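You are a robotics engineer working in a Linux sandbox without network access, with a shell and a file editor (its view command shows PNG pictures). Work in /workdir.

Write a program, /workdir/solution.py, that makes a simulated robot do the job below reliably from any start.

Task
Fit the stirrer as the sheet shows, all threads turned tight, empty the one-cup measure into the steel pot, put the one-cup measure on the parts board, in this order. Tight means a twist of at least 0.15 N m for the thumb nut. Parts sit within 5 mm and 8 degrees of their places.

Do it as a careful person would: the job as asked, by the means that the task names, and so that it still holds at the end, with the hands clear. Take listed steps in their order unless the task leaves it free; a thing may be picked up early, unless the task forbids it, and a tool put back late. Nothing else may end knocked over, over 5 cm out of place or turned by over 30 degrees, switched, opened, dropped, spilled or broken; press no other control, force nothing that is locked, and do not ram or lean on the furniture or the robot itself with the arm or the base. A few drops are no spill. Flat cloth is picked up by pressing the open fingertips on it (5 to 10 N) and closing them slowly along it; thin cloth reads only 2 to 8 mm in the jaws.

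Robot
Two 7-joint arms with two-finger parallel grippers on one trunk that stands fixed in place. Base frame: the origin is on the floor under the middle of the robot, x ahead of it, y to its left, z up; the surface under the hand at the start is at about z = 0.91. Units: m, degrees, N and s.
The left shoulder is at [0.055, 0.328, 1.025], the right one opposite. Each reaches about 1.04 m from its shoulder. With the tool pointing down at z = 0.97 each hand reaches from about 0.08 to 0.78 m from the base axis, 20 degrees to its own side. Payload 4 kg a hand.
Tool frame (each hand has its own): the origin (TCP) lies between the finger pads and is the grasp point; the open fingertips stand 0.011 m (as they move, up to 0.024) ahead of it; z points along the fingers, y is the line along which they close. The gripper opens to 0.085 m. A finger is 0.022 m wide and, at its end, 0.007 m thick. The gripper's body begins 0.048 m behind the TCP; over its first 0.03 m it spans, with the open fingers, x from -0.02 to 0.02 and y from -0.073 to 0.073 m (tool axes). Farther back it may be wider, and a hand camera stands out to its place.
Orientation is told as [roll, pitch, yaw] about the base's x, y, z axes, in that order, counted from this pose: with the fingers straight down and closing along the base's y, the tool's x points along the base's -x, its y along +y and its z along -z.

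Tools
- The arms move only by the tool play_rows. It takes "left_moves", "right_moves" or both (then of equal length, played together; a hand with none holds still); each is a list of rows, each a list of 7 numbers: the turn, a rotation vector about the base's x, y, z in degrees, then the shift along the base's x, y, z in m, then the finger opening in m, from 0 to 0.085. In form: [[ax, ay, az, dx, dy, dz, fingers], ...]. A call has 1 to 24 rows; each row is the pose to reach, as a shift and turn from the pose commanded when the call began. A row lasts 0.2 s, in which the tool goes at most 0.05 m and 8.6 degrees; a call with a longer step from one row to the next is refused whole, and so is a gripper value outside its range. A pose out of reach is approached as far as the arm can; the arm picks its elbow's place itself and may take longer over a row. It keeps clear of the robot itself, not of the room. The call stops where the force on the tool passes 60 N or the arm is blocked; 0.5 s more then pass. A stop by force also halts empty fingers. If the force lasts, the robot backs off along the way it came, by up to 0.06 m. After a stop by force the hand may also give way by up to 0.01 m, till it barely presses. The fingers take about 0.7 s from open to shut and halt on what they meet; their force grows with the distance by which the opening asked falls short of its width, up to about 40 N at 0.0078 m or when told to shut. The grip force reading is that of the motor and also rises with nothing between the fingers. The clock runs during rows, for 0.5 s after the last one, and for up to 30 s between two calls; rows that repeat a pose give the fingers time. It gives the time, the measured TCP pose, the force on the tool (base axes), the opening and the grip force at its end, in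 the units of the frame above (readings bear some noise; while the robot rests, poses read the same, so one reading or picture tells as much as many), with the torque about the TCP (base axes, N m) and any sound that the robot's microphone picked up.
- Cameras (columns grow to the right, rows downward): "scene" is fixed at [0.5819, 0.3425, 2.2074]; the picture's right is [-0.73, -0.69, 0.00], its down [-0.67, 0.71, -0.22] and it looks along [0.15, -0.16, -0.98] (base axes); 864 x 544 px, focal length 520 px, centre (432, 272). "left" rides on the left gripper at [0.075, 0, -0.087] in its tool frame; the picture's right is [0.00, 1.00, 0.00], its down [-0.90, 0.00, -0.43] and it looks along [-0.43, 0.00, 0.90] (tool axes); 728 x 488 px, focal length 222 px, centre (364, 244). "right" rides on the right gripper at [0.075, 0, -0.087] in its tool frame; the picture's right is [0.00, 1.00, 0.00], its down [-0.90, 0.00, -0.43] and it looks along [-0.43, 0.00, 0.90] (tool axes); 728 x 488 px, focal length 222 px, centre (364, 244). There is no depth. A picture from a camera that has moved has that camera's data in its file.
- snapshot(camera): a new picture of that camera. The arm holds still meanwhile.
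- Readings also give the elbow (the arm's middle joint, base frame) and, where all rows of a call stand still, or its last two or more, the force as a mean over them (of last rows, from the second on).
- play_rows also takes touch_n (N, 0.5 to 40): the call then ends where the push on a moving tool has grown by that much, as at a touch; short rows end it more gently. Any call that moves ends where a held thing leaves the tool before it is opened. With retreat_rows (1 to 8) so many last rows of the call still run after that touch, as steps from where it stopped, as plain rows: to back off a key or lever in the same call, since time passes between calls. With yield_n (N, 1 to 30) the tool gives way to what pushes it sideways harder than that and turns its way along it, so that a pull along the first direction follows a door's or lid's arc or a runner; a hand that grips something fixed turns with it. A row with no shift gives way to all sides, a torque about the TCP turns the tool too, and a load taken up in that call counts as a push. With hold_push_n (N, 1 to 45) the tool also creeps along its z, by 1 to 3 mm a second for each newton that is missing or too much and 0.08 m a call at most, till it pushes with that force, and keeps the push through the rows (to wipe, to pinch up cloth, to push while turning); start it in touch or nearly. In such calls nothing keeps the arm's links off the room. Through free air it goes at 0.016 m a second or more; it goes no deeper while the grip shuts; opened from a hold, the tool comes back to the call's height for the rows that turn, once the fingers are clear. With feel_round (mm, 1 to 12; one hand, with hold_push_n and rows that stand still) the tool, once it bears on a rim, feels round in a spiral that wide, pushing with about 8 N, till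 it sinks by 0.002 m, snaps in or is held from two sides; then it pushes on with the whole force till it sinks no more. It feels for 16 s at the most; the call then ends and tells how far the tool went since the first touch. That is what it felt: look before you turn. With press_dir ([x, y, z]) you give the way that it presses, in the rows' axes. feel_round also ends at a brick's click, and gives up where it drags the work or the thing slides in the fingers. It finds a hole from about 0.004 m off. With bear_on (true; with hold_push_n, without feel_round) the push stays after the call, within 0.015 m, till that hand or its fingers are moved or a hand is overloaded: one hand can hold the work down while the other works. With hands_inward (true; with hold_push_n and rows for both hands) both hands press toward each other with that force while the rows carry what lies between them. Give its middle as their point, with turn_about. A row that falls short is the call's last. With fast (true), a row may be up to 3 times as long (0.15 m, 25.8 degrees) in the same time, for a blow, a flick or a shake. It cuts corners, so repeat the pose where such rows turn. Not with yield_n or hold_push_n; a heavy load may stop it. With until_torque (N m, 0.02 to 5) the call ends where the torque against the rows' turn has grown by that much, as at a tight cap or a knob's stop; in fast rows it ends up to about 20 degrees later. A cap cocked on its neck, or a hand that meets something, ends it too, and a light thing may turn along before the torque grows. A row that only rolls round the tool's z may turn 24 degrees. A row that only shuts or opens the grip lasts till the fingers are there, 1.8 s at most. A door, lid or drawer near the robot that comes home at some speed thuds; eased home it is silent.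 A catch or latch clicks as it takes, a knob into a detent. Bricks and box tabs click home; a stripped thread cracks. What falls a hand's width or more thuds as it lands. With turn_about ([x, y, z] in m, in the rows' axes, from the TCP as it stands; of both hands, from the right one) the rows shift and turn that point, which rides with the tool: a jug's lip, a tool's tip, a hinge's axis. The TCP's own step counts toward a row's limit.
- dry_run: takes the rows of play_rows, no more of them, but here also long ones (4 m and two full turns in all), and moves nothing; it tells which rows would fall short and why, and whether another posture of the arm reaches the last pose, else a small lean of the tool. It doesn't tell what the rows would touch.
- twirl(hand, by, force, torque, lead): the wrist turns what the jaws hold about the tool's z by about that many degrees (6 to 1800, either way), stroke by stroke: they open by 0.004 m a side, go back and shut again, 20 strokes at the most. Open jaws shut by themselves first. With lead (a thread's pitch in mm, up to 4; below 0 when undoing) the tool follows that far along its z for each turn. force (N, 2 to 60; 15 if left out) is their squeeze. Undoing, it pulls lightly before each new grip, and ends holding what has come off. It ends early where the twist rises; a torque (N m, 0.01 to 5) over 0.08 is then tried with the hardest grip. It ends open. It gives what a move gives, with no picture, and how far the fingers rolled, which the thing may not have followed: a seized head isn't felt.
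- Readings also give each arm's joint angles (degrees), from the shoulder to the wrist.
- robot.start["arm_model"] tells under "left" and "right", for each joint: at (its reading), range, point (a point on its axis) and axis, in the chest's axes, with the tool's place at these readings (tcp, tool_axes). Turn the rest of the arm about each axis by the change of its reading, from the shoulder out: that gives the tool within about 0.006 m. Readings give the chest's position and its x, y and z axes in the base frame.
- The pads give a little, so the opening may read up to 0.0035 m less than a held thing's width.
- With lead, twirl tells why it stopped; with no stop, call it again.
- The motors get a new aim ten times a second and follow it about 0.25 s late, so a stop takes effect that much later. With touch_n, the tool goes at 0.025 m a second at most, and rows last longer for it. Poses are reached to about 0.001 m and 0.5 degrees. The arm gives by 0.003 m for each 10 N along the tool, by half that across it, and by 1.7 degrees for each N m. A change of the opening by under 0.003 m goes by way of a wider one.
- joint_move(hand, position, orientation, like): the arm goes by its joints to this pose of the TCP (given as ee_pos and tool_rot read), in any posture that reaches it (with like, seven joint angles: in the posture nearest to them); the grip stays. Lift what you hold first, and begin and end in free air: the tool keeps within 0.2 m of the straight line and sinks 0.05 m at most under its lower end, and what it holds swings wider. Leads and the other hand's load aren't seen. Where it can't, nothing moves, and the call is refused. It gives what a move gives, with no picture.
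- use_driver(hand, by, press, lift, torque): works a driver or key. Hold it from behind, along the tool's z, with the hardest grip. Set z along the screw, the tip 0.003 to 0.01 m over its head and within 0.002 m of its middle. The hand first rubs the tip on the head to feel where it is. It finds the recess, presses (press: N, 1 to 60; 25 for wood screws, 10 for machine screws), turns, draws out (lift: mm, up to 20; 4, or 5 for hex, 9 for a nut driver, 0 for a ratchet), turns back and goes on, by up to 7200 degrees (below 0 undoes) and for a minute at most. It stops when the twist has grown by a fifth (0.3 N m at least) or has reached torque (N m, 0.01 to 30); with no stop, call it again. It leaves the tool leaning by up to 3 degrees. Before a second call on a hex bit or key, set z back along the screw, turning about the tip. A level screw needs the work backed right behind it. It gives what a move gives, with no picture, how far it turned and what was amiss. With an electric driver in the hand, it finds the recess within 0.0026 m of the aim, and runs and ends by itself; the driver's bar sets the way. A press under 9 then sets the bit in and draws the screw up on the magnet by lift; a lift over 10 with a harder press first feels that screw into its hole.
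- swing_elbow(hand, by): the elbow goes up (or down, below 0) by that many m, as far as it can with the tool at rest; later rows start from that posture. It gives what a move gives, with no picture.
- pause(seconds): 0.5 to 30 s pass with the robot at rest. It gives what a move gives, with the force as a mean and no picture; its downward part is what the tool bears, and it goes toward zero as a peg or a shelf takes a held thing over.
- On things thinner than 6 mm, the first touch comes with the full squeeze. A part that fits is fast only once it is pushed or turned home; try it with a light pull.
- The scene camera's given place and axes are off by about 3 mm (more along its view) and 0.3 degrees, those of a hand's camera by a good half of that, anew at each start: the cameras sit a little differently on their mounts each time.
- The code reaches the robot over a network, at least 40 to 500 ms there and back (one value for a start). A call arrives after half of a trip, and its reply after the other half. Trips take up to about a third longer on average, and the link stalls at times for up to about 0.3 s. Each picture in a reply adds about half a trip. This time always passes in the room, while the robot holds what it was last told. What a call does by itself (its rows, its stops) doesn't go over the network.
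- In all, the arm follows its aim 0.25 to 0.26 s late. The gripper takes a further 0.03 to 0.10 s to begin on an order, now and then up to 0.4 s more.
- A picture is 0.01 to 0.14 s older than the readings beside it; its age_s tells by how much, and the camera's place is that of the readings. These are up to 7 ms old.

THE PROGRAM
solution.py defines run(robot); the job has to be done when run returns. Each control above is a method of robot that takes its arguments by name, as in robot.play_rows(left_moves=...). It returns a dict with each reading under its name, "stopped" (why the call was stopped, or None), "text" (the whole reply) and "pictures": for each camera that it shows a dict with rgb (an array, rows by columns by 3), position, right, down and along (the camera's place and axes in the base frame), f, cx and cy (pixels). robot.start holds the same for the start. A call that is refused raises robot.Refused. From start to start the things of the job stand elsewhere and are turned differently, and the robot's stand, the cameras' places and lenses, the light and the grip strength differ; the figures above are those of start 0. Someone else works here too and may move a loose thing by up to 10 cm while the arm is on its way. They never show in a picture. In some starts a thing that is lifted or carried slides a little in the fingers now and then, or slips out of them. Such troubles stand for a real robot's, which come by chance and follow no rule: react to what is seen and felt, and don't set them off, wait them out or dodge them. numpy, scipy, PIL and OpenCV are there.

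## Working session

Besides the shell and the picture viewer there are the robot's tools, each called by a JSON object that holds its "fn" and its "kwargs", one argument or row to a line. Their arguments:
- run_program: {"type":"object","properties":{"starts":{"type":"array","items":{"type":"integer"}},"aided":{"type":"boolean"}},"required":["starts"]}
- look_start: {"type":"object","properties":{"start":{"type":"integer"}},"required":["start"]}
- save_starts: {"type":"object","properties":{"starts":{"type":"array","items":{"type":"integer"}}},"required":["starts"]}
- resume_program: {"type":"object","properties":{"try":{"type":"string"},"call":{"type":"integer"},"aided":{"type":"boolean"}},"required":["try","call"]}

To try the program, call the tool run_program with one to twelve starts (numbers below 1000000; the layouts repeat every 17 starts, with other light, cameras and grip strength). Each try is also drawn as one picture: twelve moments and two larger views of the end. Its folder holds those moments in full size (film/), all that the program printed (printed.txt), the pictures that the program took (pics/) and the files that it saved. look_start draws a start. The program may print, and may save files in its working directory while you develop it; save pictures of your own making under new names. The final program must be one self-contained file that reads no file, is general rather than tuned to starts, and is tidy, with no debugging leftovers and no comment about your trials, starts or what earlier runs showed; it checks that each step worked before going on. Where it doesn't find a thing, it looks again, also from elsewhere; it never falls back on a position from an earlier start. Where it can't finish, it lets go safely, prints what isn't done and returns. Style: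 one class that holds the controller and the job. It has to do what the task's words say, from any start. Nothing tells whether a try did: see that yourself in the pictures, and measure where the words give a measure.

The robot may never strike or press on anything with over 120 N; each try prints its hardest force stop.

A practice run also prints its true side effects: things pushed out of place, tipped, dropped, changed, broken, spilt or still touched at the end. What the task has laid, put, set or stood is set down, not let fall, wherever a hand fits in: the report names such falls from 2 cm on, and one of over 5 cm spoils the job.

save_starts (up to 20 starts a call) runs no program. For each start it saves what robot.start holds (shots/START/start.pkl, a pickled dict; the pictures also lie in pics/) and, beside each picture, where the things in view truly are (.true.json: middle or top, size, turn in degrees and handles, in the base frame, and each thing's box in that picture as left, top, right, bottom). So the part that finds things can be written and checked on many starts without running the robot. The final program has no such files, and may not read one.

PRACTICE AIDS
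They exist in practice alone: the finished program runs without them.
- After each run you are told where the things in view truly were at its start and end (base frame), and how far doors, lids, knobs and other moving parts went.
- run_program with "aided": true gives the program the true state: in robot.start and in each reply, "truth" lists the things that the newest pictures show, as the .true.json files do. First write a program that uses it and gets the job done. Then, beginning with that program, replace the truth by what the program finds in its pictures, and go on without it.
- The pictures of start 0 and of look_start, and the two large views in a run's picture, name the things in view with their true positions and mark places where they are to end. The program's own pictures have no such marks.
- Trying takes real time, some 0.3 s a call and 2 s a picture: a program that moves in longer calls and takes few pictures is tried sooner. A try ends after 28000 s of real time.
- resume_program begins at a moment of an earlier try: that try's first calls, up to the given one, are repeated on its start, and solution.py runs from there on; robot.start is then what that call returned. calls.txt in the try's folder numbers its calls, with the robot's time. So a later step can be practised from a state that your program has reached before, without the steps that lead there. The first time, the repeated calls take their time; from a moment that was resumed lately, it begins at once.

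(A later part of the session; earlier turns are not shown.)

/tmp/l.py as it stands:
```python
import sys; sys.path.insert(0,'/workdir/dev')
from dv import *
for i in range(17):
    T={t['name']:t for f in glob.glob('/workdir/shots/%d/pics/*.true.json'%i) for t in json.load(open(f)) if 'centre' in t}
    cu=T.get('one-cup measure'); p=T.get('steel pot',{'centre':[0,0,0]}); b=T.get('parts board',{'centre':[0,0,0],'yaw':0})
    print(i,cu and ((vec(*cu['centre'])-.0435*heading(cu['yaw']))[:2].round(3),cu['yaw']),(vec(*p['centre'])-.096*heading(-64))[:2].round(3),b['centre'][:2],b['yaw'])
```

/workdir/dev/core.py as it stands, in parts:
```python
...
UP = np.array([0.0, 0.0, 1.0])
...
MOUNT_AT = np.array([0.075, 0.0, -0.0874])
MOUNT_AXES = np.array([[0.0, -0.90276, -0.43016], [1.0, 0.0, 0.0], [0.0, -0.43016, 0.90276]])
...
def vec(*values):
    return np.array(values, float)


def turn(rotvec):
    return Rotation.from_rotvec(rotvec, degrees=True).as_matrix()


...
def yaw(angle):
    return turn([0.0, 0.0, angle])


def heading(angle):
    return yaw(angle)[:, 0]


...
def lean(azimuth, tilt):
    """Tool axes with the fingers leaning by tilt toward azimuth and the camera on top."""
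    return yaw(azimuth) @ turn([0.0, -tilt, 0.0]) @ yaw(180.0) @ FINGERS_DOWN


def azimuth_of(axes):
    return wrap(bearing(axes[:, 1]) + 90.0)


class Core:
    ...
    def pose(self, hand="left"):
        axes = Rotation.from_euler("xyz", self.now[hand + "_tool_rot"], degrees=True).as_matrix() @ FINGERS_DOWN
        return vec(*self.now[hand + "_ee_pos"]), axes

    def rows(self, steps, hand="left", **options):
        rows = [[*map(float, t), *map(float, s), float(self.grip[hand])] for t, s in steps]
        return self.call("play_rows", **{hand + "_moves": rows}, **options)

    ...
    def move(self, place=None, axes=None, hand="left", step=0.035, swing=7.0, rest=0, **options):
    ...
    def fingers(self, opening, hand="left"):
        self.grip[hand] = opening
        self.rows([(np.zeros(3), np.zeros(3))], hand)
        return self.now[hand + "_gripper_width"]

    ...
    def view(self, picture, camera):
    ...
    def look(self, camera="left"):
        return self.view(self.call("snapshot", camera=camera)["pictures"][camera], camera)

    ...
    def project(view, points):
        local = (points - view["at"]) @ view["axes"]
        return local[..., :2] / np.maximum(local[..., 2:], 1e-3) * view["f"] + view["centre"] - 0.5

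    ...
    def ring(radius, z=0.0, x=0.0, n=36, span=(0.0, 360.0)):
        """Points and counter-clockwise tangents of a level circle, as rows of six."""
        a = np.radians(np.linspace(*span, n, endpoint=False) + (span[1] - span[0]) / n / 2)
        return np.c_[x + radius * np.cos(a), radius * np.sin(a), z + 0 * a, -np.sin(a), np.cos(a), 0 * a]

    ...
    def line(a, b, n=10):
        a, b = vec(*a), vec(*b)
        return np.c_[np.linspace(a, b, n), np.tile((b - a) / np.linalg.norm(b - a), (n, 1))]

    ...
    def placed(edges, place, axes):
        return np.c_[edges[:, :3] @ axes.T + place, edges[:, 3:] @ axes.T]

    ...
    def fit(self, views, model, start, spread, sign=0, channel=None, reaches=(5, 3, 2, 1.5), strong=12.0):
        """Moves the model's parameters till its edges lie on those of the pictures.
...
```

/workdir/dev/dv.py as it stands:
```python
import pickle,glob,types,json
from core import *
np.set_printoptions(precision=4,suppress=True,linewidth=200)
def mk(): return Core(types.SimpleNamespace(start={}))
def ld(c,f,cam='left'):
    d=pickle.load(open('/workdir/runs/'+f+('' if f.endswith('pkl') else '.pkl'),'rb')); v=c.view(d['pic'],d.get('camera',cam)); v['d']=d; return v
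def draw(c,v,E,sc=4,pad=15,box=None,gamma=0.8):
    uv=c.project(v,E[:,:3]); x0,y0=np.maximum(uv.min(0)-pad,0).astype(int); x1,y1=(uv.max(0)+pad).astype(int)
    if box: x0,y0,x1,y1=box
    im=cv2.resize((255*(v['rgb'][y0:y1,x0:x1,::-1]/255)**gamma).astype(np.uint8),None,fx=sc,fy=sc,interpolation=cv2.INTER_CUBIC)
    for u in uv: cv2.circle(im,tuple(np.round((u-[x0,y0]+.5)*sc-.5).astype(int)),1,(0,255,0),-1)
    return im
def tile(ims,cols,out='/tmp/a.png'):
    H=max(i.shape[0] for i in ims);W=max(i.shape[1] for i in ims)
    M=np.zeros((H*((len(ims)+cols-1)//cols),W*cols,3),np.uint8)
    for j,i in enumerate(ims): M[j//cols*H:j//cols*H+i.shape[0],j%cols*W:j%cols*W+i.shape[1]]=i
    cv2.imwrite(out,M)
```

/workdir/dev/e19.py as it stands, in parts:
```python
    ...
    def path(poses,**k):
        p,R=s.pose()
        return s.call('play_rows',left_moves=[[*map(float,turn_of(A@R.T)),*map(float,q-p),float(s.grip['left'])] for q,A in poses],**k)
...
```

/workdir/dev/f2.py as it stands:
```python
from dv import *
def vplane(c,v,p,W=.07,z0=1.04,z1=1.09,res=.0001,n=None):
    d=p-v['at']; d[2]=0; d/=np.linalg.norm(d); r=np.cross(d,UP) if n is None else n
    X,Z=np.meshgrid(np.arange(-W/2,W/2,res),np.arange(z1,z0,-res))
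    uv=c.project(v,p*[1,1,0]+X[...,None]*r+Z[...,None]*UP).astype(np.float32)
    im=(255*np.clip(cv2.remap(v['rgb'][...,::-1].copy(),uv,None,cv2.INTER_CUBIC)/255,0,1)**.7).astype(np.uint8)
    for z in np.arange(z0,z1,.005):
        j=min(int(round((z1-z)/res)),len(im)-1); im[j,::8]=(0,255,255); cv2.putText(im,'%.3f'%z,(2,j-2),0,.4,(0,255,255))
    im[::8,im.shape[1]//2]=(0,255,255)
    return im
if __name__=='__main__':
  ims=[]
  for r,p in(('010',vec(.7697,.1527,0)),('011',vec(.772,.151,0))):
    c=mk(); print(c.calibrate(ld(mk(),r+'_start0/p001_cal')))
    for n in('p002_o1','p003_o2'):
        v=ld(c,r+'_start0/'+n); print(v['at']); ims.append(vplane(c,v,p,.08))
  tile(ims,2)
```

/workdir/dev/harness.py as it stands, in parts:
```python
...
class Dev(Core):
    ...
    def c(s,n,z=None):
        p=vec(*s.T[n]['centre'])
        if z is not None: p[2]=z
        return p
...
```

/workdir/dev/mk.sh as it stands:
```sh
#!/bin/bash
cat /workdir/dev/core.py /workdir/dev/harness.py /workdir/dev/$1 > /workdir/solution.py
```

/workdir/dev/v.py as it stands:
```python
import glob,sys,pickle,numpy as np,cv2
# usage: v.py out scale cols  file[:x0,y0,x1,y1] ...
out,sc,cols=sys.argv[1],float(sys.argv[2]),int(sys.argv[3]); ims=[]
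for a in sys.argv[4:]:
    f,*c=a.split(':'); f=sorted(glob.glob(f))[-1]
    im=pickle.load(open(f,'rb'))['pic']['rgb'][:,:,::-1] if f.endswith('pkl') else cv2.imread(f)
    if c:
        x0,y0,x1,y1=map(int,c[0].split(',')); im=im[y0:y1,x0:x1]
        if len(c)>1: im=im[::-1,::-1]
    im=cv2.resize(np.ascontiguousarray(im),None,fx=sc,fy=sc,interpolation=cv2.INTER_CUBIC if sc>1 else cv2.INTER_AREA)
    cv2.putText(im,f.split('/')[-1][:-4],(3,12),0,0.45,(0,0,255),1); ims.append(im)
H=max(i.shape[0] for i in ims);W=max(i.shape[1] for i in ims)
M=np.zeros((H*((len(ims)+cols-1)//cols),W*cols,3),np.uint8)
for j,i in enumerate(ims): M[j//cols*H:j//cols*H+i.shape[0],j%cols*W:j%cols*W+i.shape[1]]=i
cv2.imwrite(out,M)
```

```bash
cd /workdir; grep -v pic runs/026_start0/log.txt | sed 's/ q \[[^]]*\]//; s/play l t [0-9.]* //' | cut -c1-150 | paste - - | sed "s/('thumb ',//; s/('crank ',//; s/('stirri',//; s/, 0, [01]\.[0-9]*)//g"
```

```text
  #1 [0.766, 0.1512, 1.0967] [-0.1, 40.7, 158.1] F [0.2, -0.5, 4.6] T [-0.04, -0.22, 0.06] w 0.0253 39.8	  #2 [0.7659, 0.1512, 1.0966] [-0.1, 40.7, 158.1] F [0.3, -0.1, -0.7] T [-0.01, -0.02, 0.01] w 0.0399 0.2
  #3 [0.7675, 0.1493, 1.1004] [0.2, 41.4, -179.8] F [0.6, 0.3, 0.2] T [-0.03, -0.02, -0.03] w 0.0399 0.0	  #4 [0.7676, 0.1479, 1.0966] [-0.3, 41.7, 179.8] F [0.7, 0.1, 0.2] T [0.01, -0.04, 0.0] w 0.0399 0.1
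  #5 [0.7677, 0.1479, 1.0971] [-0.2, 41.8, 179.8] F [0.4, -0.9, 0.6] T [-0.02, 0.0, -0.02] w 0.0256 40.0	>> g az 0.1 [ -39.0,  -57.0,  -46.0]
  #7 [0.7681, 0.1477, 1.0966] [0.4, 44.0, -179.9] F [-4.5, 1.7, 23.9] T [0.01, 0.0, -0.04] w 0.0256 39.9	  #8 [0.7684, 0.148, 1.0954] [0.4, 44.1, 176.4] F [0.0, 1.0, 22.6] T [-0.1, -0.18, 0.1] w 0.0256 39.9
>> t az -3.8 [ -39.0,  -57.0,  -46.0]	  #10 [0.769, 0.1484, 1.0952] [0.7, 44.3, 172.7] F [-0.2, 0.1, 22.8] T [-0.32, -0.13, 0.19] w 0.0256 39.7
>> t az -7.8 [ -39.0,  -57.0,  -46.0]	  #12 [0.7696, 0.1486, 1.0952] [0.8, 44.2, 169.1] F [1.7, -0.4, 22.1] T [-0.41, -0.2, 0.31] w 0.0256 40.2
>> t az -11.4 [ -39.0,  -57.0,  -46.0]	  #14 [0.7699, 0.1487, 1.0951] [0.6, 44.6, 165.0] F [3.1, 0.4, 21.2] T [-0.33, -0.25, 0.36] w 0.0256 39.6
>> t az -15.3 [ -39.0,  -57.0,  -46.0]	  #16 [0.7705, 0.1486, 1.095] [-0.1, 44.2, 160.1] F [0.9, 0.6, 22.2] T [-0.21, -0.04, 0.07] w 0.0251 40.0
>> t az -19.7 [ -40.0,  -57.0,  -46.0]	  #18 [0.7705, 0.1488, 1.0949] [-0.5, 44.3, 155.9] F [1.2, 0.5, 23.1] T [-0.22, -0.07, 0.13] w 0.0251 40.2
>> t az -23.6 [ -44.0,  -57.0,  -46.0]	  #20 [0.7706, 0.1491, 1.0949] [-0.7, 44.3, 151.5] F [0.5, 0.0, 23.9] T [-0.2, -0.07, 0.1] w 0.0251 40.1
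>> t az -28.0 [ -48.0,  -57.0,  -46.0]	  #22 [0.7706, 0.1494, 1.0946] [-1.4, 44.3, 147.3] F [1.4, 2.0, 23.6] T [-0.1, -0.21, 0.08] w 0.0251 39.6
>> t az -31.7 [ -51.0,  -58.0,  -47.0]	  #24 [0.7708, 0.1497, 1.0944] [-1.4, 43.9, 143.6] F [2.2, -0.4, 22.5] T [-0.08, -0.15, 0.39] w 0.0251 39.8
>> t az -35.4 [ -52.0,  -58.0,  -47.0]	  #26 [0.7707, 0.1499, 1.0942] [-1.6, 44.0, 139.8] F [0.0, 0.3, 23.3] T [-0.01, -0.15, 0.41] w 0.0251 39.7
>> t az -39.1 [ -53.0,  -58.0,  -47.0]	  #28 [0.7708, 0.1497, 1.094] [-1.6, 43.8, 141.6] F [0.9, 0.5, 24.4] T [0.02, -0.18, -0.17] w 0.0249 39.8
>> b az -37.2 [ -53.0,  -58.0,  -47.0]	  #30 [0.7707, 0.1495, 1.0938] [-1.5, 44.0, 144.7] F [-0.5, 0.9, 22.3] T [0.1, -0.16, -0.09] w 0.0249 39.3
>> b az -34.2 [ -51.0,  -58.0,  -47.0]	  #32 [0.7705, 0.1494, 1.0939] [-1.2, 43.9, 147.5] F [2.0, 0.0, 22.5] T [0.06, -0.07, -0.2] w 0.0249 40.4
>> b az -31.6 [ -48.0,  -58.0,  -47.0]	  #34 [0.7703, 0.1492, 1.0938] [-1.0, 43.9, 150.6] F [0.4, 0.6, 23.4] T [-0.05, 0.07, -0.26] w 0.025 39.8
>> b az -28.5 [ -45.0,  -56.0,  -47.0]	  #36 [0.7701, 0.1489, 1.0938] [-1.0, 44.0, 153.7] F [0.4, 1.5, 22.1] T [-0.04, 0.11, -0.24] w 0.025 39.9
>> b az -25.5 [ -42.0,  -54.0,  -46.0]	  #38 [0.7698, 0.1489, 1.0939] [-0.7, 44.0, 156.8] F [3.7, 0.8, 21.4] T [-0.04, 0.11, -0.24] w 0.025 39.9
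>> b az -22.6 [ -40.0,  -51.0,  -46.0]	  #40 [0.7696, 0.1486, 1.0939] [-0.7, 44.1, 159.9] F [0.2, 1.7, 21.1] T [-0.04, 0.08, -0.23] w 0.0251 39.8
>> b az -19.5 [ -37.0,  -49.0,  -46.0]	  #42 [0.7692, 0.1482, 1.0936] [-0.6, 44.1, 163.1] F [1.0, 0.5, 20.9] T [-0.03, -0.01, -0.19] w 0.0251 40.1
>> b az -16.3 [ -34.0,  -46.0,  -46.0]	  #44 [0.7693, 0.148, 1.0936] [-0.4, 44.0, 166.2] F [-1.6, 1.5, 21.8] T [0.11, -0.15, -0.22] w 0.0251 39.7
>> b az -13.4 [ -31.0,  -43.0,  -46.0]	  #46 [0.7695, 0.1475, 1.0937] [-0.4, 43.9, 169.4] F [-1.6, 1.1, 22.1] T [0.03, 0.1, -0.26] w 0.0252 40.0
>> b az -10.2 [ -28.0,  -40.0,  -46.0]	  #48 [0.7696, 0.1472, 1.0937] [-0.3, 43.9, 172.0] F [-0.8, 1.5, 22.2] T [-0.02, 0.1, -0.3] w 0.0252 39.5
>> b az -7.7 [ -25.0,  -38.0,  -45.0]	  #50 [0.7697, 0.1471, 1.0937] [-0.1, 43.8, 175.1] F [-1.6, 1.4, 20.8] T [0.07, 0.03, -0.28] w 0.0252 39.8
>> b az -4.7 [ -22.0,  -35.0,  -45.0]	
```

```bash
cd /workdir; cat > dev/e22.py <<'E'
def run(robot):
    s=Dev(robot); stud=vec(.771,.150,0); s.mount['left']=(MOUNT_AT+[.0004,-.0002,-.0025],turn([-.02,0,.06])@MOUNT_AXES)
    def st(n):
        o=s.now; v=s.look(name=n); print(n,'az',round(azimuth_of(v['tool']),1),'z',round(v['tcp'][2],4),o['left_ft_force'],o['left_wrist_torque'][2],o['left_gripper_width'],[s.T[k]['yaw'] for k in('thumb nut','crank arm','stirring paddle')],s.T['crank arm']['tilt'],file=F,flush=True)
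    F=open('t.txt','w'); s.grip['left']=.04; st('0')
    def arc(by):
        p=s.pose()[0]
        return s.rows([(UP*by*k,stud+yaw(by*k)@(p-stud)-p) for k in(.25,.5,.75,1,1,1)])
    for j in range(3):
        stud=s.c('thumb nut',0); a=10
        R=lean(a,40); s.move(stud-.006*heading(a)+1.104*UP,R); s.move(stud-.006*heading(a)+1.103*UP,R,rest=1); s.fingers(0.0); st('g')
        s.rows([(np.zeros(3),-UP*.0115*k) for k in(1,2,2)])
        for i in range(14):
            o=arc(-5); st('t')
            if abs(o['left_wrist_torque'][2])>.38: break
        if i<13: break
        s.rows([(np.zeros(3),UP*.0115*k) for k in(1,2,2)]); s.fingers(.04)
    for i in range(8):
        o=arc(3); st('b')
E
dev/mk.sh e22.py
```

```text
(no output)
```

{"fn": "resume_program", "kwargs": {
  "try": "017_start0",
  "call": 186,
  "aided": true
}}

```text
start 0: the program ran to its end; ended at 598 s after 110 calls; force stops 0; side effects: stir crank is still touched; stir nut is still touched; picture: runs/027_start0/film.png
truly, at the start (base frame, m): stirring paddle middle [0.516, -0.01, 0.992], turned -48.0 degrees; stirrer bridge middle [0.576, -0.21, 0.934], turned -93.0 degrees; crank arm middle [0.458, -0.146, 0.94], turned -85.0 degrees; milk thermometer middle [0.474, -0.3, 0.98], turned -93.0 degrees; thumb nut middle [0.471, -0.228, 0.926], turned -93.0 degrees; one-cup measure middle [0.479, 0.244, 0.936], turned 26.0 degrees; steel pot middle [0.811, 0.066, 1.0], turned -64.0 degrees; parts board top [0.51, -0.135, 0.918], turned -93.0 degrees; parts board middle [0.51, -0.135, 0.939], turned -93.0 degrees; kitchen scale tare button middle [0.674, 0.38, 0.929], slid to -0.0 (shut 0.0, open 0.002); cooker oven dial middle [0.39, 0.63, 0.833], turned to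 0.0 degrees (shut 0.0, open 260.0); glass measuring jug middle [0.757, -0.323, 0.968], turned -78.0 degrees; top left drawer unit drawer middle [0.622, 0.222, 0.779], slid to 0.0 (shut 0.0, open 0.475); kitchen scale middle [0.76, 0.435, 0.919], turned -90.0 degrees
truly, at the end (base frame, m): stirring paddle middle [0.767, 0.151, 1.007], turned -64.0 degrees; stirrer bridge middle [0.767, 0.152, 1.046], turned 26.0 degrees; crank arm middle [0.772, 0.128, 1.085], turned -77.0 degrees; milk thermometer middle [0.474, -0.3, 0.98], turned -93.0 degrees; thumb nut middle [0.767, 0.151, 1.079], turned -68.0 degrees; one-cup measure middle [0.479, 0.244, 0.936], turned 26.0 degrees; steel pot middle [0.812, 0.065, 1.0], turned -65.0 degrees; parts board top [0.51, -0.135, 0.918], turned -93.0 degrees; black pot trivet middle [0.77, 0.15, 0.919], turned -90.0 degrees; short wooden spoon middle [0.76, 0.312, 0.918], turned 0.0 degrees; open sugar bag middle [0.955, 0.02, 0.979], turned -82.0 degrees; kitchen scale tare button middle [0.674, 0.38, 0.929], slid to -0.0 (shut 0.0, open 0.002); short whisk middle [0.87, -0.072, 0.937], turned 2.0 degrees; dial middle [0.945, 0.35, 0.958], turned to 0.0 degrees (shut 0.0, open 355.0); kitchen timer middle [0.945, 0.35, 0.927], turned -90.0 degrees; kitchen scale middle [0.76, 0.435, 0.919], turned -90.0 degrees
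truly, parts that move: kitchen scale tare button slides from 0 (shut) to 2 (open) mm: -0 at the start, -0 to -0 on the way, -0 at the end; cooker oven dial turns from 0 (shut) to 260 (open) degrees: 0 at the start, 0 to 0 on the way, 0 at the end; top left drawer unit drawer slides from 0 (shut) to 475 (open) mm: 0 at the start, 0 to 0 on the way, 0 at the end; dial turns from 0 (shut) to 355 (open) degrees: 0 at the start, 0 to 0 on the way, 0 at the end; left base cupboard door turns from 0 (shut) to 108 (open) degrees: 0 at the start, 0 to 0 on the way, 0 at the end
```

```bash
cd /workdir; cat runs/027_start0/t.txt
```

```text
0 az 15.1 z 1.0974 [0.6, 0.2, 1.1] -0.02 0.0361 [32.0, -71.0, -60.0] 0
g az 9.9 z 1.1029 [-0.4, -0.3, 1.5] -0.02 0.0257 [32.0, -71.0, -61.0] 0
t az 4.7 z 1.1026 [-2.7, -0.5, 21.6] 0.05 0.0257 [26.0, -71.0, -61.0] 0
t az -0.2 z 1.1025 [-3.1, -0.4, 20.8] 0.01 0.0257 [21.0, -71.0, -61.0] 0
t az -5.2 z 1.1024 [-2.5, 0.3, 21.2] 0.04 0.0257 [16.0, -71.0, -61.0] 0
t az -9.8 z 1.1023 [-1.8, 1.4, 21.7] -0.03 0.0257 [12.0, -71.0, -61.0] 0
t az -15.0 z 1.1022 [-0.6, 0.8, 20.4] 0.04 0.0257 [6.0, -71.0, -61.0] 0
t az -19.7 z 1.1019 [-2.4, 0.6, 21.3] 0.02 0.0257 [1.0, -71.0, -61.0] 0
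t az -24.8 z 1.102 [-2.1, 0.6, 20.0] 0.03 0.0257 [-4.0, -71.0, -61.0] 0
t az -30.0 z 1.1018 [-4.7, 1.0, 21.4] 0.0 0.0257 [-9.0, -71.0, -61.0] 0
t az -34.7 z 1.1017 [-2.0, 1.3, 21.8] 0.02 0.0257 [-14.0, -71.0, -61.0] 0
t az -39.8 z 1.1018 [-2.8, 1.6, 22.6] 0.02 0.0257 [-19.0, -72.0, -61.0] 0
t az -44.6 z 1.1016 [0.1, 2.6, 23.4] 0.04 0.0257 [-24.0, -72.0, -61.0] 0
t az -49.6 z 1.1013 [-0.8, 0.7, 23.0] 0.06 0.0257 [-29.0, -72.0, -61.0] 0
t az -54.8 z 1.1011 [0.2, 1.0, 23.0] 0.11 0.0257 [-34.0, -72.0, -61.0] 0
t az -59.7 z 1.1012 [1.1, 1.2, 24.2] 0.13 0.0257 [-39.0, -73.0, -61.0] 0
g az 10.2 z 1.1036 [0.3, -1.0, 0.4] 0.01 0.0257 [-40.0, -74.0, -62.0] 0
t az 5.2 z 1.1032 [-3.0, 0.8, 20.9] 0.18 0.0259 [-44.0, -74.0, -62.0] 0
t az 0.3 z 1.1027 [-0.7, 0.7, 20.2] 0.16 0.0259 [-47.0, -74.0, -62.0] 0
t az -4.8 z 1.102 [-1.0, 0.5, 20.8] 0.16 0.0259 [-48.0, -74.0, -62.0] 0
t az -9.7 z 1.1012 [-2.9, 1.6, 18.4] 0.09 0.0255 [-48.0, -74.0, -63.0] 0
t az -14.9 z 1.1003 [1.2, -0.5, 18.3] 0.16 0.0255 [-49.0, -74.0, -63.0] 0
t az -19.8 z 1.0994 [0.8, 1.0, 17.5] 0.09 0.0255 [-49.0, -75.0, -63.0] 0
t az -24.5 z 1.0987 [0.6, 1.1, 17.1] 0.13 0.0255 [-49.0, -75.0, -63.0] 0
t az -29.7 z 1.098 [-1.4, -0.5, 16.5] 0.13 0.0251 [-50.0, -75.0, -63.0] 0
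t az -34.3 z 1.0978 [-0.6, -1.0, 16.8] 0.24 0.0251 [-52.0, -75.0, -63.0] 0
t az -39.2 z 1.0978 [-0.1, 0.8, 15.9] 0.28 0.0251 [-56.0, -75.0, -63.0] 0
t az -44.4 z 1.0974 [1.5, -1.9, 16.1] 0.32 0.0246 [-60.0, -76.0, -63.0] 0
t az -49.1 z 1.0975 [-0.4, -0.3, 17.1] 0.35 0.0252 [-64.0, -77.0, -65.0] 0
t az -54.0 z 1.0975 [0.9, -0.8, 17.3] 0.35 0.0252 [-68.0, -81.0, -69.0] 0
t az -59.2 z 1.0973 [-0.2, 0.4, 19.0] 0.34 0.0252 [-73.0, -84.0, -71.0] 0
g az 10.3 z 1.1022 [-0.2, -0.8, 0.9] 0.01 0.0253 [-73.0, -84.0, -71.0] 0
t az 5.5 z 1.101 [-2.0, 1.9, 19.1] 0.02 0.025 [-73.0, -84.0, -71.0] 0
t az 0.6 z 1.1 [0.1, 0.2, 18.8] 0.17 0.025 [-73.0, -84.0, -71.0] 0
t az -4.2 z 1.0994 [-0.3, 1.0, 17.7] 0.26 0.0254 [-73.0, -84.0, -71.0] 0
t az -9.1 z 1.0988 [0.0, -0.3, 17.6] 0.31 0.0254 [-74.0, -84.0, -71.0] 0
t az -13.9 z 1.0981 [-0.8, 0.2, 15.7] 0.26 0.0254 [-74.0, -85.0, -72.0] 0
t az -19.3 z 1.097 [-0.8, -0.5, 16.4] 0.26 0.0254 [-75.0, -85.0, -72.0] 0
t az -24.2 z 1.0968 [0.7, -0.3, 15.4] 0.33 0.0254 [-76.0, -86.0, -73.0] 0
t az -29.2 z 1.0958 [1.2, 0.7, 16.1] 0.28 0.0258 [-77.0, -86.0, -73.0] 0
t az -33.9 z 1.0959 [0.6, -1.5, 15.7] 0.4 0.0258 [-79.0, -88.0, -75.0] 0
b az -32.5 z 1.0958 [-0.4, 0.3, 16.6] -0.48 0.0258 [-78.0, -87.0, -74.0] 0
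b az -29.2 z 1.096 [0.9, -0.6, 16.4] -0.37 0.0258 [-76.0, -85.0, -72.0] 0
b az -26.5 z 1.096 [0.0, -0.6, 16.6] -0.43 0.0258 [-75.0, -84.0, -71.0] 0
b az -23.4 z 1.0959 [-0.3, 1.0, 15.7] -0.34 0.0258 [-72.0, -81.0, -68.0] 0
b az -20.2 z 1.0958 [1.3, -0.4, 15.5] -0.51 0.0258 [-70.0, -79.0, -66.0] 0
b az -17.3 z 1.0956 [0.6, 0.4, 15.8] -0.32 0.0258 [-68.0, -78.0, -65.0] 0
b az -14.4 z 1.0957 [-0.9, 1.8, 13.3] -0.28 0.0258 [-68.0, -77.0, -65.0] 0
b az -11.5 z 1.0956 [0.5, 0.4, 15.2] -0.26 0.0258 [-68.0, -77.0, -64.0] 0
```

```bash
cd /workdir; ls runs/027_start0/*.pkl | head -3; python3 dev/v.py /tmp/a.png 1.5 3 runs/027_start0/p001*.pkl:200,180,530,420 runs/027_start0/p017*.pkl:200,180,530,420 runs/027_start0/p031*.pkl:200,180,530,420 runs/018_start0/p002_t2.pkl:200,180,530,420 runs/005_start0/p002*.pkl:200,180,530,420 runs/005_start0/p003*.pkl:200,180,530,420; ls runs/005_start0 runs/006_start0 runs/003_start0 runs/004_start2 runs/007_start0 runs/008_start0| tr '\n' ' '; cat /tmp/l.py | head -3; head -c 600 shots/0/pics/000_scene.true.json
```

```text
runs/027_start0/p001_0.pkl
runs/027_start0/p002_g.pkl
runs/027_start0/p003_t.pkl
runs/003_start0: calls.txt cup1.pkl film film.png over1.pkl over2.pkl over3.pkl over4.pkl pad1.pkl pad2.pkl pad3.pkl pics printed.txt side1.pkl side2.pkl side3.pkl solution.py  runs/004_start2: calls.txt film film.png pics printed.txt solution.py v00.pkl v01.pkl v02.pkl v03.pkl v04.pkl v05.pkl v06.pkl v07.pkl v08.pkl v09.pkl v10.pkl v11.pkl v12.pkl v13.pkl v14.pkl  runs/005_start0: calls.txt film film.png log.txt p001_cal.pkl p002_pad.pkl p003_padover.pkl p004_padin.pkl p005_pot.pkl p006_br0.pkl p007_br1.pkl p008_br2.pkl p009_br3.pkl p010_side.pkl p011_br4.pkl p012_br5.pkl p013_side.pkl pics printed.txt solution.py  runs/006_start0: calls.txt film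 film.png log.txt p001_br5.pkl p002_pull.pkl p003_cal.pkl p004_shaft.pkl p005_cr0.pkl p006_cr0.pkl p007_cr1.pkl p008_cr2.pkl p009_cr3.pkl p010_cr4.pkl p011_cr5.pkl pics printed.txt solution.py  runs/007_start0: calls.txt film film.png log.txt p001_br5.pkl p002_br5.pkl p003_cal.pkl p004_shaft.pkl p005_cr0.pkl p006_cr0.pkl p007_cr0.pkl p008_cr1.pkl p009_cr2.pkl p010_cr3.pkl p011_cr4.pkl pics printed.txt solution.py  runs/008_start0: calls.txt film film.png log.txt p001_cr5.pkl p002_stud.pkl p003_n0.pkl p004_n1.pkl p005_n2.pkl p006_n3.pkl p007_n4.pkl p008_n5.pkl p009_n6.pkl p010_n7.pkl p011_n7.pkl p012_n7.pkl pics printed.txt solution.py import sys; sys.path.insert(0,'/workdir/dev')
from dv import *
for i in range(17):
{"time_s": 0.0, "things": [{"name": "stirring paddle", "centre": [0.516, -0.01, 0.992], "size": [0.174, 0.174, 0.148], "yaw": -48.0, "tilt": 0, "foot_top_z": [0.918, 1.066], "box": [512, 268, 582, 338]}, {"name": "stirrer bridge", "centre": [0.576, -0.21, 0.934], "size": [0.236, 0.034, 0.02], "yaw": -93.0, "tilt": 0, "foot_top_z": [0.924, 0.944], "box": [545, 195, 617, 265]}, {"name": "crank arm", "centre": [0.458, -0.146, 0.94], "size": [0.069, 0.025, 0.044], "yaw": -85.0, "tilt": 0, "foot_top_z": [0.918, 0.962], "box": [588, 265, 614, 293]}, {"name": "milk thermometer", "centre": [0.474, -0.
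```

View /tmp/a.png

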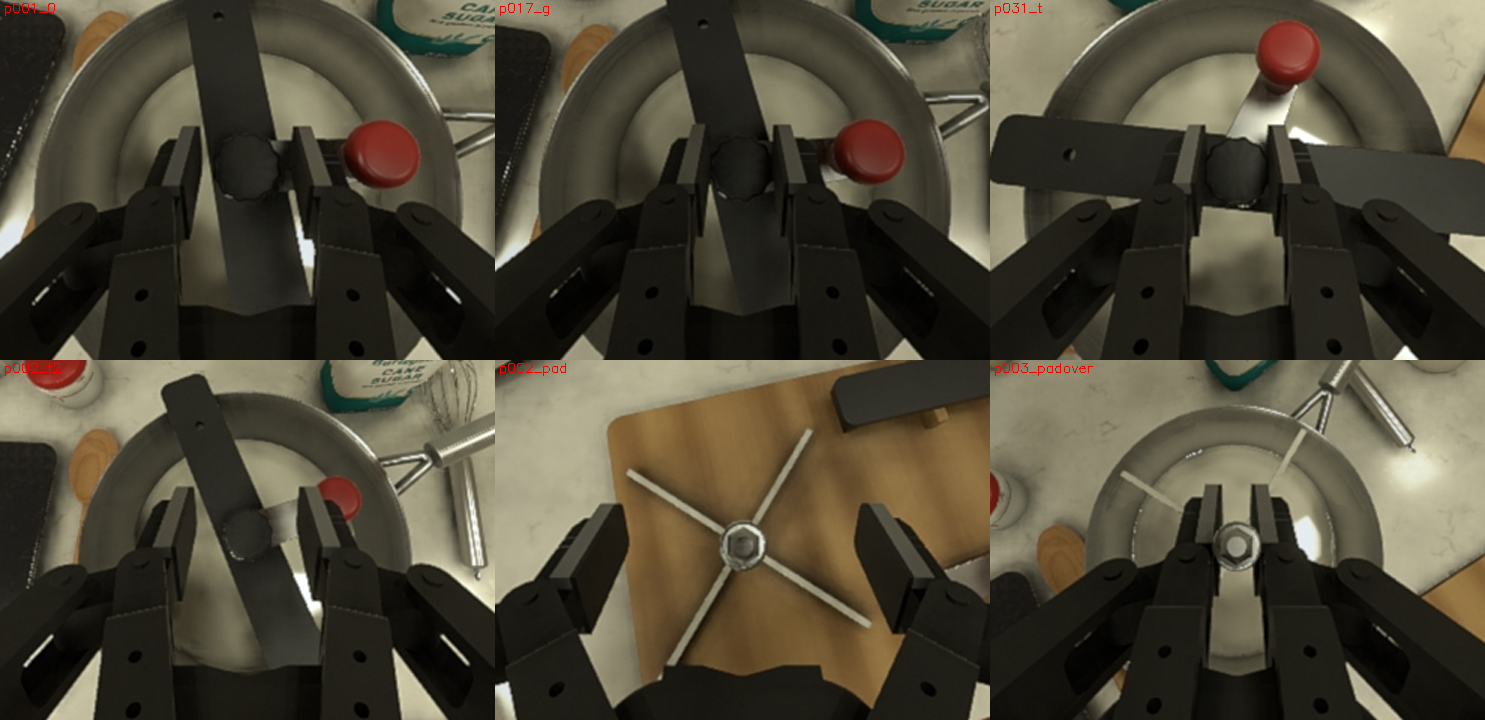

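{"fn": "save_starts", "kwargs": {
  "starts": [17,34,1003,50001]
}}

```text
shots/17: start.pkl, pics/000_scene.true.json, pics/000_right.true.json, pics/000_left.true.json
shots/34: start.pkl, pics/000_scene.true.json, pics/000_right.true.json, pics/000_left.true.json
shots/1003: start.pkl, pics/000_scene.true.json, pics/000_right.true.json, pics/000_left.true.json
shots/50001: start.pkl, pics/000_scene.true.json, pics/000_right.true.json, pics/000_left.true.json
```

```bash
cd /workdir; cat > /tmp/l.py <<'E'
import sys; sys.path.insert(0,'/workdir/dev')
from dv import *
for i in list(range(17))+[17,34,1003,50001]:
    T={t['name']:t for f in glob.glob('/workdir/shots/%d/pics/*.true.json'%i) for t in json.load(open(f))['things'] if 'centre' in t}
    cu=T.get('one-cup measure'); p=T['steel pot']; b=T['parts board']; st=pickle.load(open('/workdir/shots/%d/start.pkl'%i,'rb'))
    print(i,cu and (list((vec(*cu['centre'])-.0435*heading(cu['yaw']))[:2].round(3).tolist()),cu['yaw']),(vec(*p['centre'])-.096*heading(p['yaw']))[:2].round(3),p['yaw'],p['foot_top_z'],b['centre'][:2],b['yaw'],b['foot_top_z'],[round(st['pictures'][k]['f']) for k in('left','right')],st['left_ee_pos'])
E
python3 /tmp/l.py; cat dev/e5.py 2>/dev/null | head -40
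```

```text
0 ([0.44, 0.225], 26.0) [0.769 0.152] -64.0 [0.928, 1.072] [0.51, -0.135] -93.0 [0.91, 0.968] [222, 222] [0.3737, 0.3352, 1.1295]
1 ([0.455, 0.326], -14.0) [0.769 0.252] -64.0 [0.928, 1.072] [0.523, -0.061] -90.0 [0.91, 0.968] [222, 222] [0.3737, 0.3352, 1.1294]
2 ([0.555, 0.17], 77.0) [0.819 0.152] -64.0 [0.928, 1.072] [0.56, -0.166] -91.0 [0.91, 0.968] [222, 222] [0.3734, 0.3355, 1.1294]
3 ([0.54, 0.207], 174.0) [0.769 0.152] -64.0 [0.928, 1.072] [0.516, -0.148] -88.0 [0.91, 0.968] [222, 222] [0.3737, 0.3354, 1.1296]
4 ([0.437, 0.291], 159.0) [0.669 0.202] -64.0 [0.928, 1.072] [0.42, -0.111] -87.0 [0.91, 0.968] [222, 222] [0.3737, 0.3353, 1.1294]
5 ([0.498, 0.39], -165.0) [0.719 0.302] -64.0 [0.928, 1.072] [0.477, 0.038] -86.0 [0.91, 0.968] [222, 222] [0.3734, 0.3354, 1.1292]
6 ([0.416, 0.225], -5.0) [0.719 0.252] -64.0 [0.928, 1.072] [0.475, -0.094] -87.0 [0.91, 0.968] [222, 222] [0.3741, 0.3354, 1.1292]
7 ([0.388, 0.301], 68.0) [0.669 0.202] -64.0 [0.928, 1.072] [0.403, -0.042] -90.0 [0.91, 0.968] [222, 222] [0.3737, 0.3353, 1.1295]
8 ([0.427, 0.134], 15.0) [0.719 0.102] -64.0 [0.928, 1.072] [0.454, -0.234] -89.0 [0.91, 0.968] [222, 222] [0.374, 0.3352, 1.1293]
9 ([0.508, 0.354], -128.0) [0.719 0.252] -64.0 [0.928, 1.072] [0.472, -0.048] -87.0 [0.91, 0.968] [222, 222] [0.3739, 0.3353, 1.1293]
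10 ([0.398, 0.289], 25.0) [0.719 0.202] -64.0 [0.928, 1.072] [0.46, -0.1] -89.0 [0.91, 0.968] [222, 222] [0.3739, 0.3352, 1.1294]
11 ([0.54, 0.397], 112.0) [0.769 0.302] -64.0 [0.928, 1.072] [0.528, 0.036] -88.0 [0.91, 0.968] [222, 222] [0.3734, 0.3355, 1.1293]
12 ([0.398, 0.232], -10.0) [0.719 0.202] -64.0 [0.928, 1.072] [0.465, -0.127] -88.0 [0.91, 0.968] [222, 222] [0.3737, 0.3353, 1.1294]
13 ([0.499, 0.287], 89.0) [0.719 0.252] -64.0 [0.928, 1.072] [0.456, -0.061] -91.0 [0.91, 0.968] [222, 222] [0.3737, 0.3355, 1.129]
14 ([0.552, 0.249], -120.0) [0.769 0.102] -64.0 [0.928, 1.072] [0.508, -0.224] -91.0 [0.91, 0.968] [222, 222] [0.3736, 0.3354, 1.1293]
15 ([0.582, 0.277], -134.0) [0.819 0.152] -64.0 [0.928, 1.072] [0.566, -0.158] -88.0 [0.91, 0.968] [222, 222] [0.3736, 0.3354, 1.1294]
16 ([0.582, 0.391], -129.0) [0.819 0.252] -64.0 [0.928, 1.072] [0.554, -0.082] -90.0 [0.91, 0.968] [222, 222] [0.3738, 0.3353, 1.1294]
17 ([0.44, 0.225], 26.0) [0.769 0.152] -64.0 [0.928, 1.072] [0.51, -0.135] -93.0 [0.91, 0.968] [222, 222] [0.3737, 0.3351, 1.1295]
34 ([0.44, 0.225], 26.0) [0.769 0.152] -64.0 [0.928, 1.072] [0.51, -0.135] -93.0 [0.91, 0.968] [222, 222] [0.3736, 0.3353, 1.1295]
1003 ([0.44, 0.225], 26.0) [0.769 0.152] -64.0 [0.928, 1.072] [0.51, -0.135] -93.0 [0.91, 0.968] [222, 222] [0.3737, 0.3353, 1.1295]
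50001 ([0.437, 0.291], 159.0) [0.669 0.202] -64.0 [0.928, 1.072] [0.42, -0.111] -87.0 [0.91, 0.968] [222, 222] [0.3739, 0.3354, 1.1294]
def run(robot):
    s=Dev(robot); SH=vec(.055,.328,1.025); s.log(list(robot.start))
    pot=vec(.77,.15,0); R=lean(26,45)
    s.settle(pot+1.095*UP,R); s.down(0.04); s.push(12); s.look(name='br5'); s.tr('stirrer bridge','stirring paddle')
    s.move(s.pose()[0]+.005*UP,None); s.tr('stirrer bridge'); s.look(name='pull');s.tr('stirrer bridge'); s.down(0.01)
    s.fingers(0.06); s.move(pot+1.12*UP,R); s.fingers(OPEN); s.calibrate(s.look(name='cal'));  s.tr('stirrer bridge','stirring paddle')
    s.move(pot+1.09*UP-.02*heading(26),R); s.look(name='shaft')
    s.move(pot+1.16*UP,R)
    c=vec(.458,-.146,0); y=-85; knob=c+.022*heading(y); hole=c-.023*heading(y)
    R=lean(-40,35); s.move(knob+1.15*UP,R); s.move(knob+1.0*UP-.02*heading(-40),R); s.look(name='cr0')
    s.move(knob+.96*UP-.03*heading(-40),R); s.look(name='cr0')
    s.grip['left']=0.05; s.settle(knob+.956*UP,R); s.look(name='cr1'); s.fingers(0.0); s.look(name='cr2'); s.tr('crank arm')
    s.move(knob+1.15*UP,R); R=lean(-40+22,35); k=pot+.045*heading(-63); s.move(k+1.15*UP,R); s.settle(k+1.126*UP,R); s.look(name='cr3'); s.tr('crank arm','stirring paddle')
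    s.down(0.04,3); s.look(name='cr4'); s.tr('crank arm','stirring paddle')
    s.push(8); s.look(name='cr5'); s.tr('crank arm','stirring paddle')
```

```bash
cd /workdir/dev; cat > m1.py <<'E'
from dv import *
c=mk()
def mask(w,f=222,centre=vec(364,244),size=(488,728)):
    cam=dict(at=MOUNT_AT,axes=MOUNT_AXES,f=f,centre=centre)
    tip=np.interp(w,[0,.025,.04,.06,.078,.085],[.024,.0237,.022,.0185,.0135,.011])+.002; h=w/2-.001
    def box(x,y,z): return [(a,b,c) for a in(-x,x) for b in y for c in z]
    parts=[box(.012,(h,h+.01),(tip,tip-.04))+box(.012,(h,h+.018),(tip-.026,tip-.04)),
           box(.018,(h+.003,h+.023),(tip-.042,tip-.05))+box(.021,(.016,.043+.4*w),(-.07,)),
           box(.021,(0,.03),(-.048,-.08))]
    m=np.ones(size,np.uint8)
    for p in parts:
        for s in(1,-1):
            cv2.fillConvexPoly(m,cv2.convexHull(np.round(c.project(cam,np.array(p)*[1,s,1])).astype(np.int32)),0)
    return m
ims=[]
for f in('021_start0/p006_c0','023_start0/p002_g0','020_start0/p002_g3','005_start0/p003_padover'):
    v=ld(c,f); w=v['d']['left_gripper_width']; m=mask(w); im=(255*(v['rgb'][...,::-1]/255)**.6).astype(np.uint8).copy()
    cv2.drawContours(im,cv2.findContours(1-m,cv2.RETR_LIST,cv2.CHAIN_APPROX_NONE)[0],-1,(0,255,0),1); ims.append(im[220:])
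tile(ims,2)
E
python3 m1.py
```

```text
(no output)
```

View /tmp/a.png

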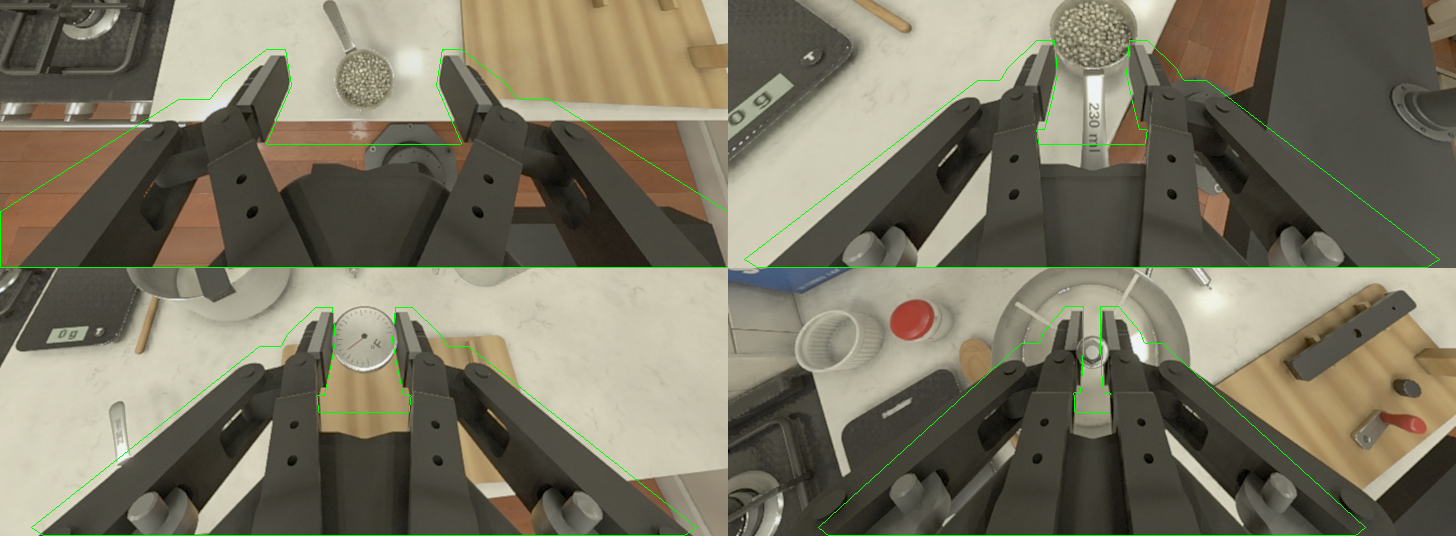

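```bash
cd /workdir/dev; cat > f6.py <<'E'
from dv import *
c=mk()
c.mount['left']=(MOUNT_AT+[.0004,-.0002,-.0025],turn([-.02,0,.06])@MOUNT_AXES)
V=[ld(c,n) for n in('005_start0/p005_pot','005_start0/p003_padover','018_start0/p002_t2')]
for v in V: print(v['at'])
def m(x,view): return c.placed(c.ring(x[3],0,0,72),x[:3],np.eye(3))
ims=[]
for v in V:
    x,sh=c.fit([v],m,[.77,.151,1.046,.103],[.003,.003,.0001,.003],0,None,strong=15); print(x,sh)
    ims.append(draw(c,v,m(x,v),2,12))
V=[ld(c,n) for n in('005_start0/p005_pot','005_start0/p003_padover','020_start0/p002_g3','020_start0/p005_g4','021_start0/p001_i0','023_start0/p005_l1')]
def m(x,view):
    a,z0,z1,w0,w1=x; d=view['at']-vec(.87,-.05,1.06); 
    n=yaw(-a)@d; n=vec(0,n[2],-n[1])/np.hypot(n[1],n[2])
    E=np.r_[c.line(vec(.16,0,z0)-w0*n,vec(.28,0,z1)-w1*n,12),c.line(vec(.28,0,z1)+w1*n,vec(.16,0,z0)+w0*n,12)]
    return c.placed(E,vec(.77,.151,0),yaw(a))
x,sh=c.fit(V,m,[-64,1.04,1.06,.01,.01],[2,.01,.01,.002,.002],0,None,strong=15,reaches=(8,5,3,2,1.5)); print(x,sh)
ims+=[draw(c,v,m(x,v),2,32) for v in V[:4]]
V=[ld(c,n) for n in('005_start0/p002_pad','003_start0/pad1','003_start0/pad2','003_start0/pad3')]
def m(x,view):
    X,Y,a,z,w,L=x
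    E=np.r_[c.line([.02,-w,z],[.08,-w,z],8),c.line([.08,w,z],[.02,w,z],8),c.line([L,-.001,z],[L,.001,z],2)]
    return np.concatenate([c.placed(E,vec(X,Y,0),yaw(a+90*k)) for k in range(4)])
x,sh=c.fit(V,m,[.516,-.01,-48,.94,.0015,.087],[.002,.002,2,.01,.001,.003],0,None,strong=15,reaches=(6,4,3,2,1.5)); print(x,sh)
ims+=[draw(c,v,m(x,v),1.5,12) for v in V[:2]]
tile([i[:400,:450] for i in ims],3)
E
python3 f6.py
```

```text
[0.7699 0.151  1.2767]
[0.7701 0.1488 1.2884]
[0.7615 0.1503 1.2636]
[0.7694 0.1498 1.046  0.1044] 0.5138888888888888
[0.7692 0.1499 1.046  0.1045] 0.4444444444444444
[0.7698 0.1487 1.046  0.1047] 0.3888888888888889
[-63.4465   1.0322   1.0519   0.0077   0.0073] 0.8055555555555556
[  0.5149  -0.0132 -47.5212   0.9289   0.       0.0886] 0.78125
```

View /tmp/a.png

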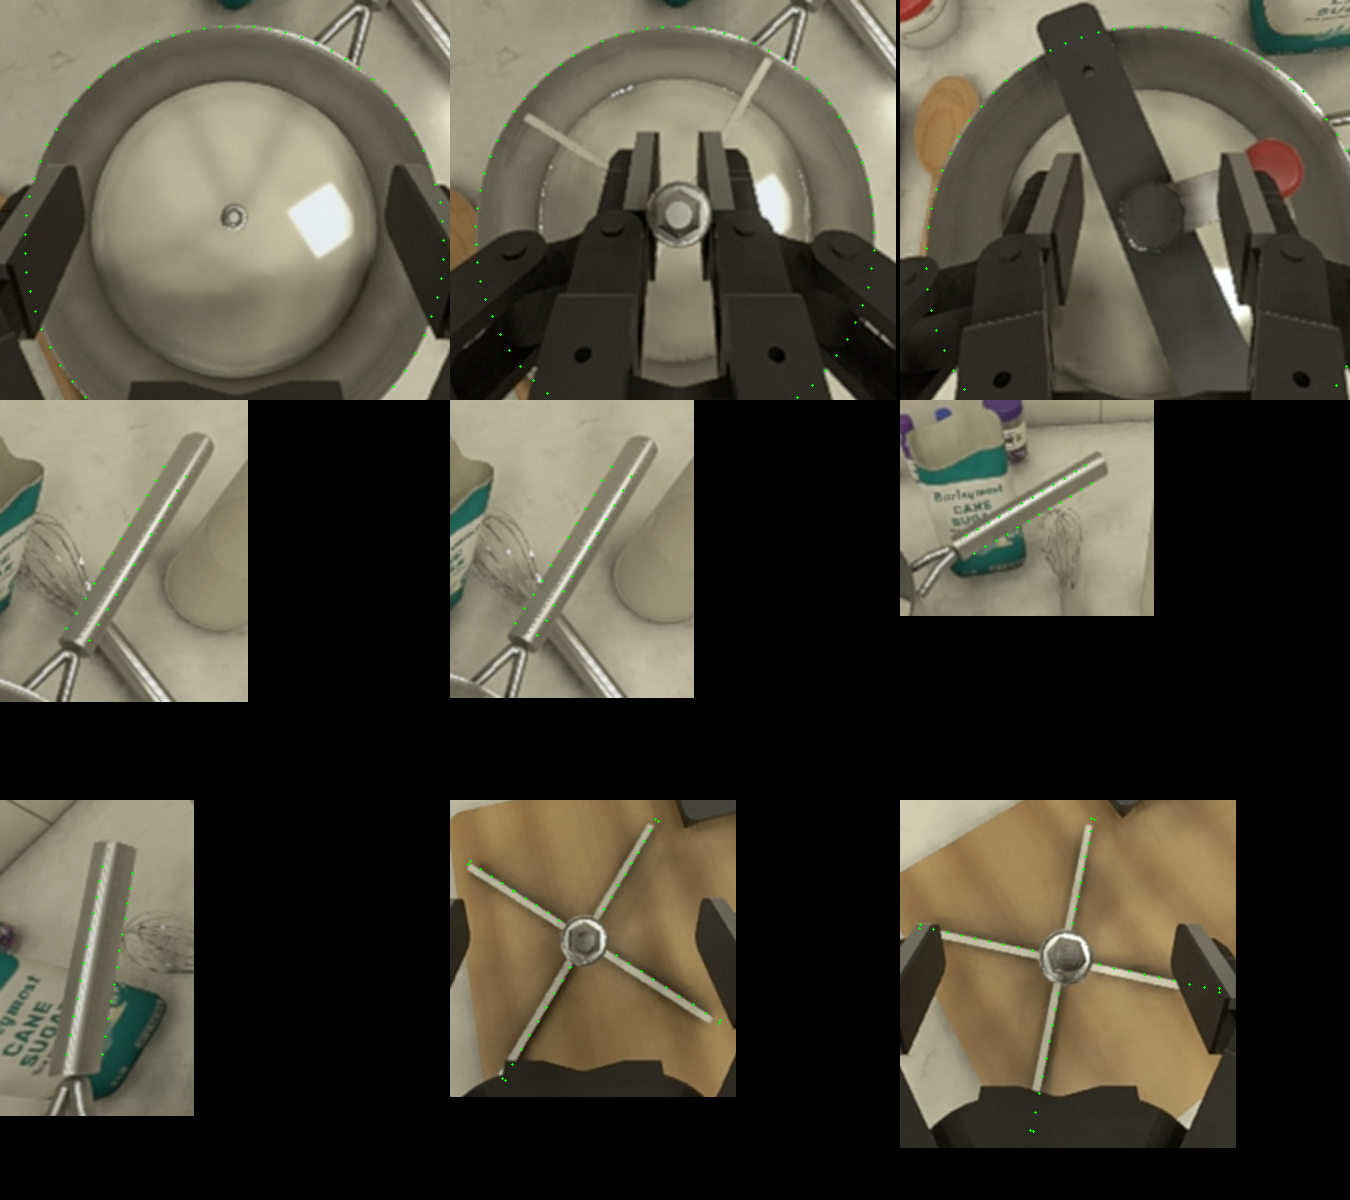

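```bash
cd /workdir/dev; cat > f7.py <<'E'
from dv import *
from f2 import vplane
c=mk()
c.mount['left']=(MOUNT_AT+[.0004,-.0002,-.0025],turn([-.02,0,.06])@MOUNT_AXES)
V=[ld(c,n) for n in('005_start0/p002_pad','003_start0/pad1','003_start0/pad2','003_start0/pad3')]
def m(x,view):
    X,Y,a,z,w,L=x
    E=np.r_[c.line([.02,-w,z],[.08,-w,z],8),c.line([.08,w,z],[.02,w,z],8),c.line([L,-.0005,z],[L,.0005,z],2)]
    return np.concatenate([c.placed(E,vec(X,Y,0),yaw(a+90*k)) for k in range(4)])
for v in V[:2]:
  x,sh=c.fit([v],m,[.516,-.01,-48,.94,.0015,.087],[.002,.002,2,.01,.001,.0001],-1,c.grey,strong=15,reaches=(6,4,3,2,1.5)); print(x,sh,v['at'])
ims=[vplane(c,v,vec(.516,-.01,0),.2,.91,1.07,.0004) for v in V[2:]]
def m(x,view): return c.placed(c.ring(x[2],1.047),vec(x[0],x[1],0),np.eye(3))
for v in V[:2]:
    x,sh=c.fit([v],m,[.516,-.01,.0065],[.003,.003,.001],0,None); print(x,sh); ims.append(draw(c,v,m(x,v),8,8))
tile(ims,4)
E
python3 f7.py
```

```text
[  0.5148  -0.0105 -47.5069   0.9265   0.0021   0.087 ] 0.9722222222222222 [ 0.5159 -0.0101  1.1381]
[  0.515   -0.0103 -47.5524   0.9435   0.0019   0.087 ] 0.7083333333333334 [ 0.5153 -0.0084  1.128 ]
[ 0.5149 -0.0104  0.0055] 0.7777777777777778
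[ 0.515  -0.0104  0.0056] 0.6666666666666666
```

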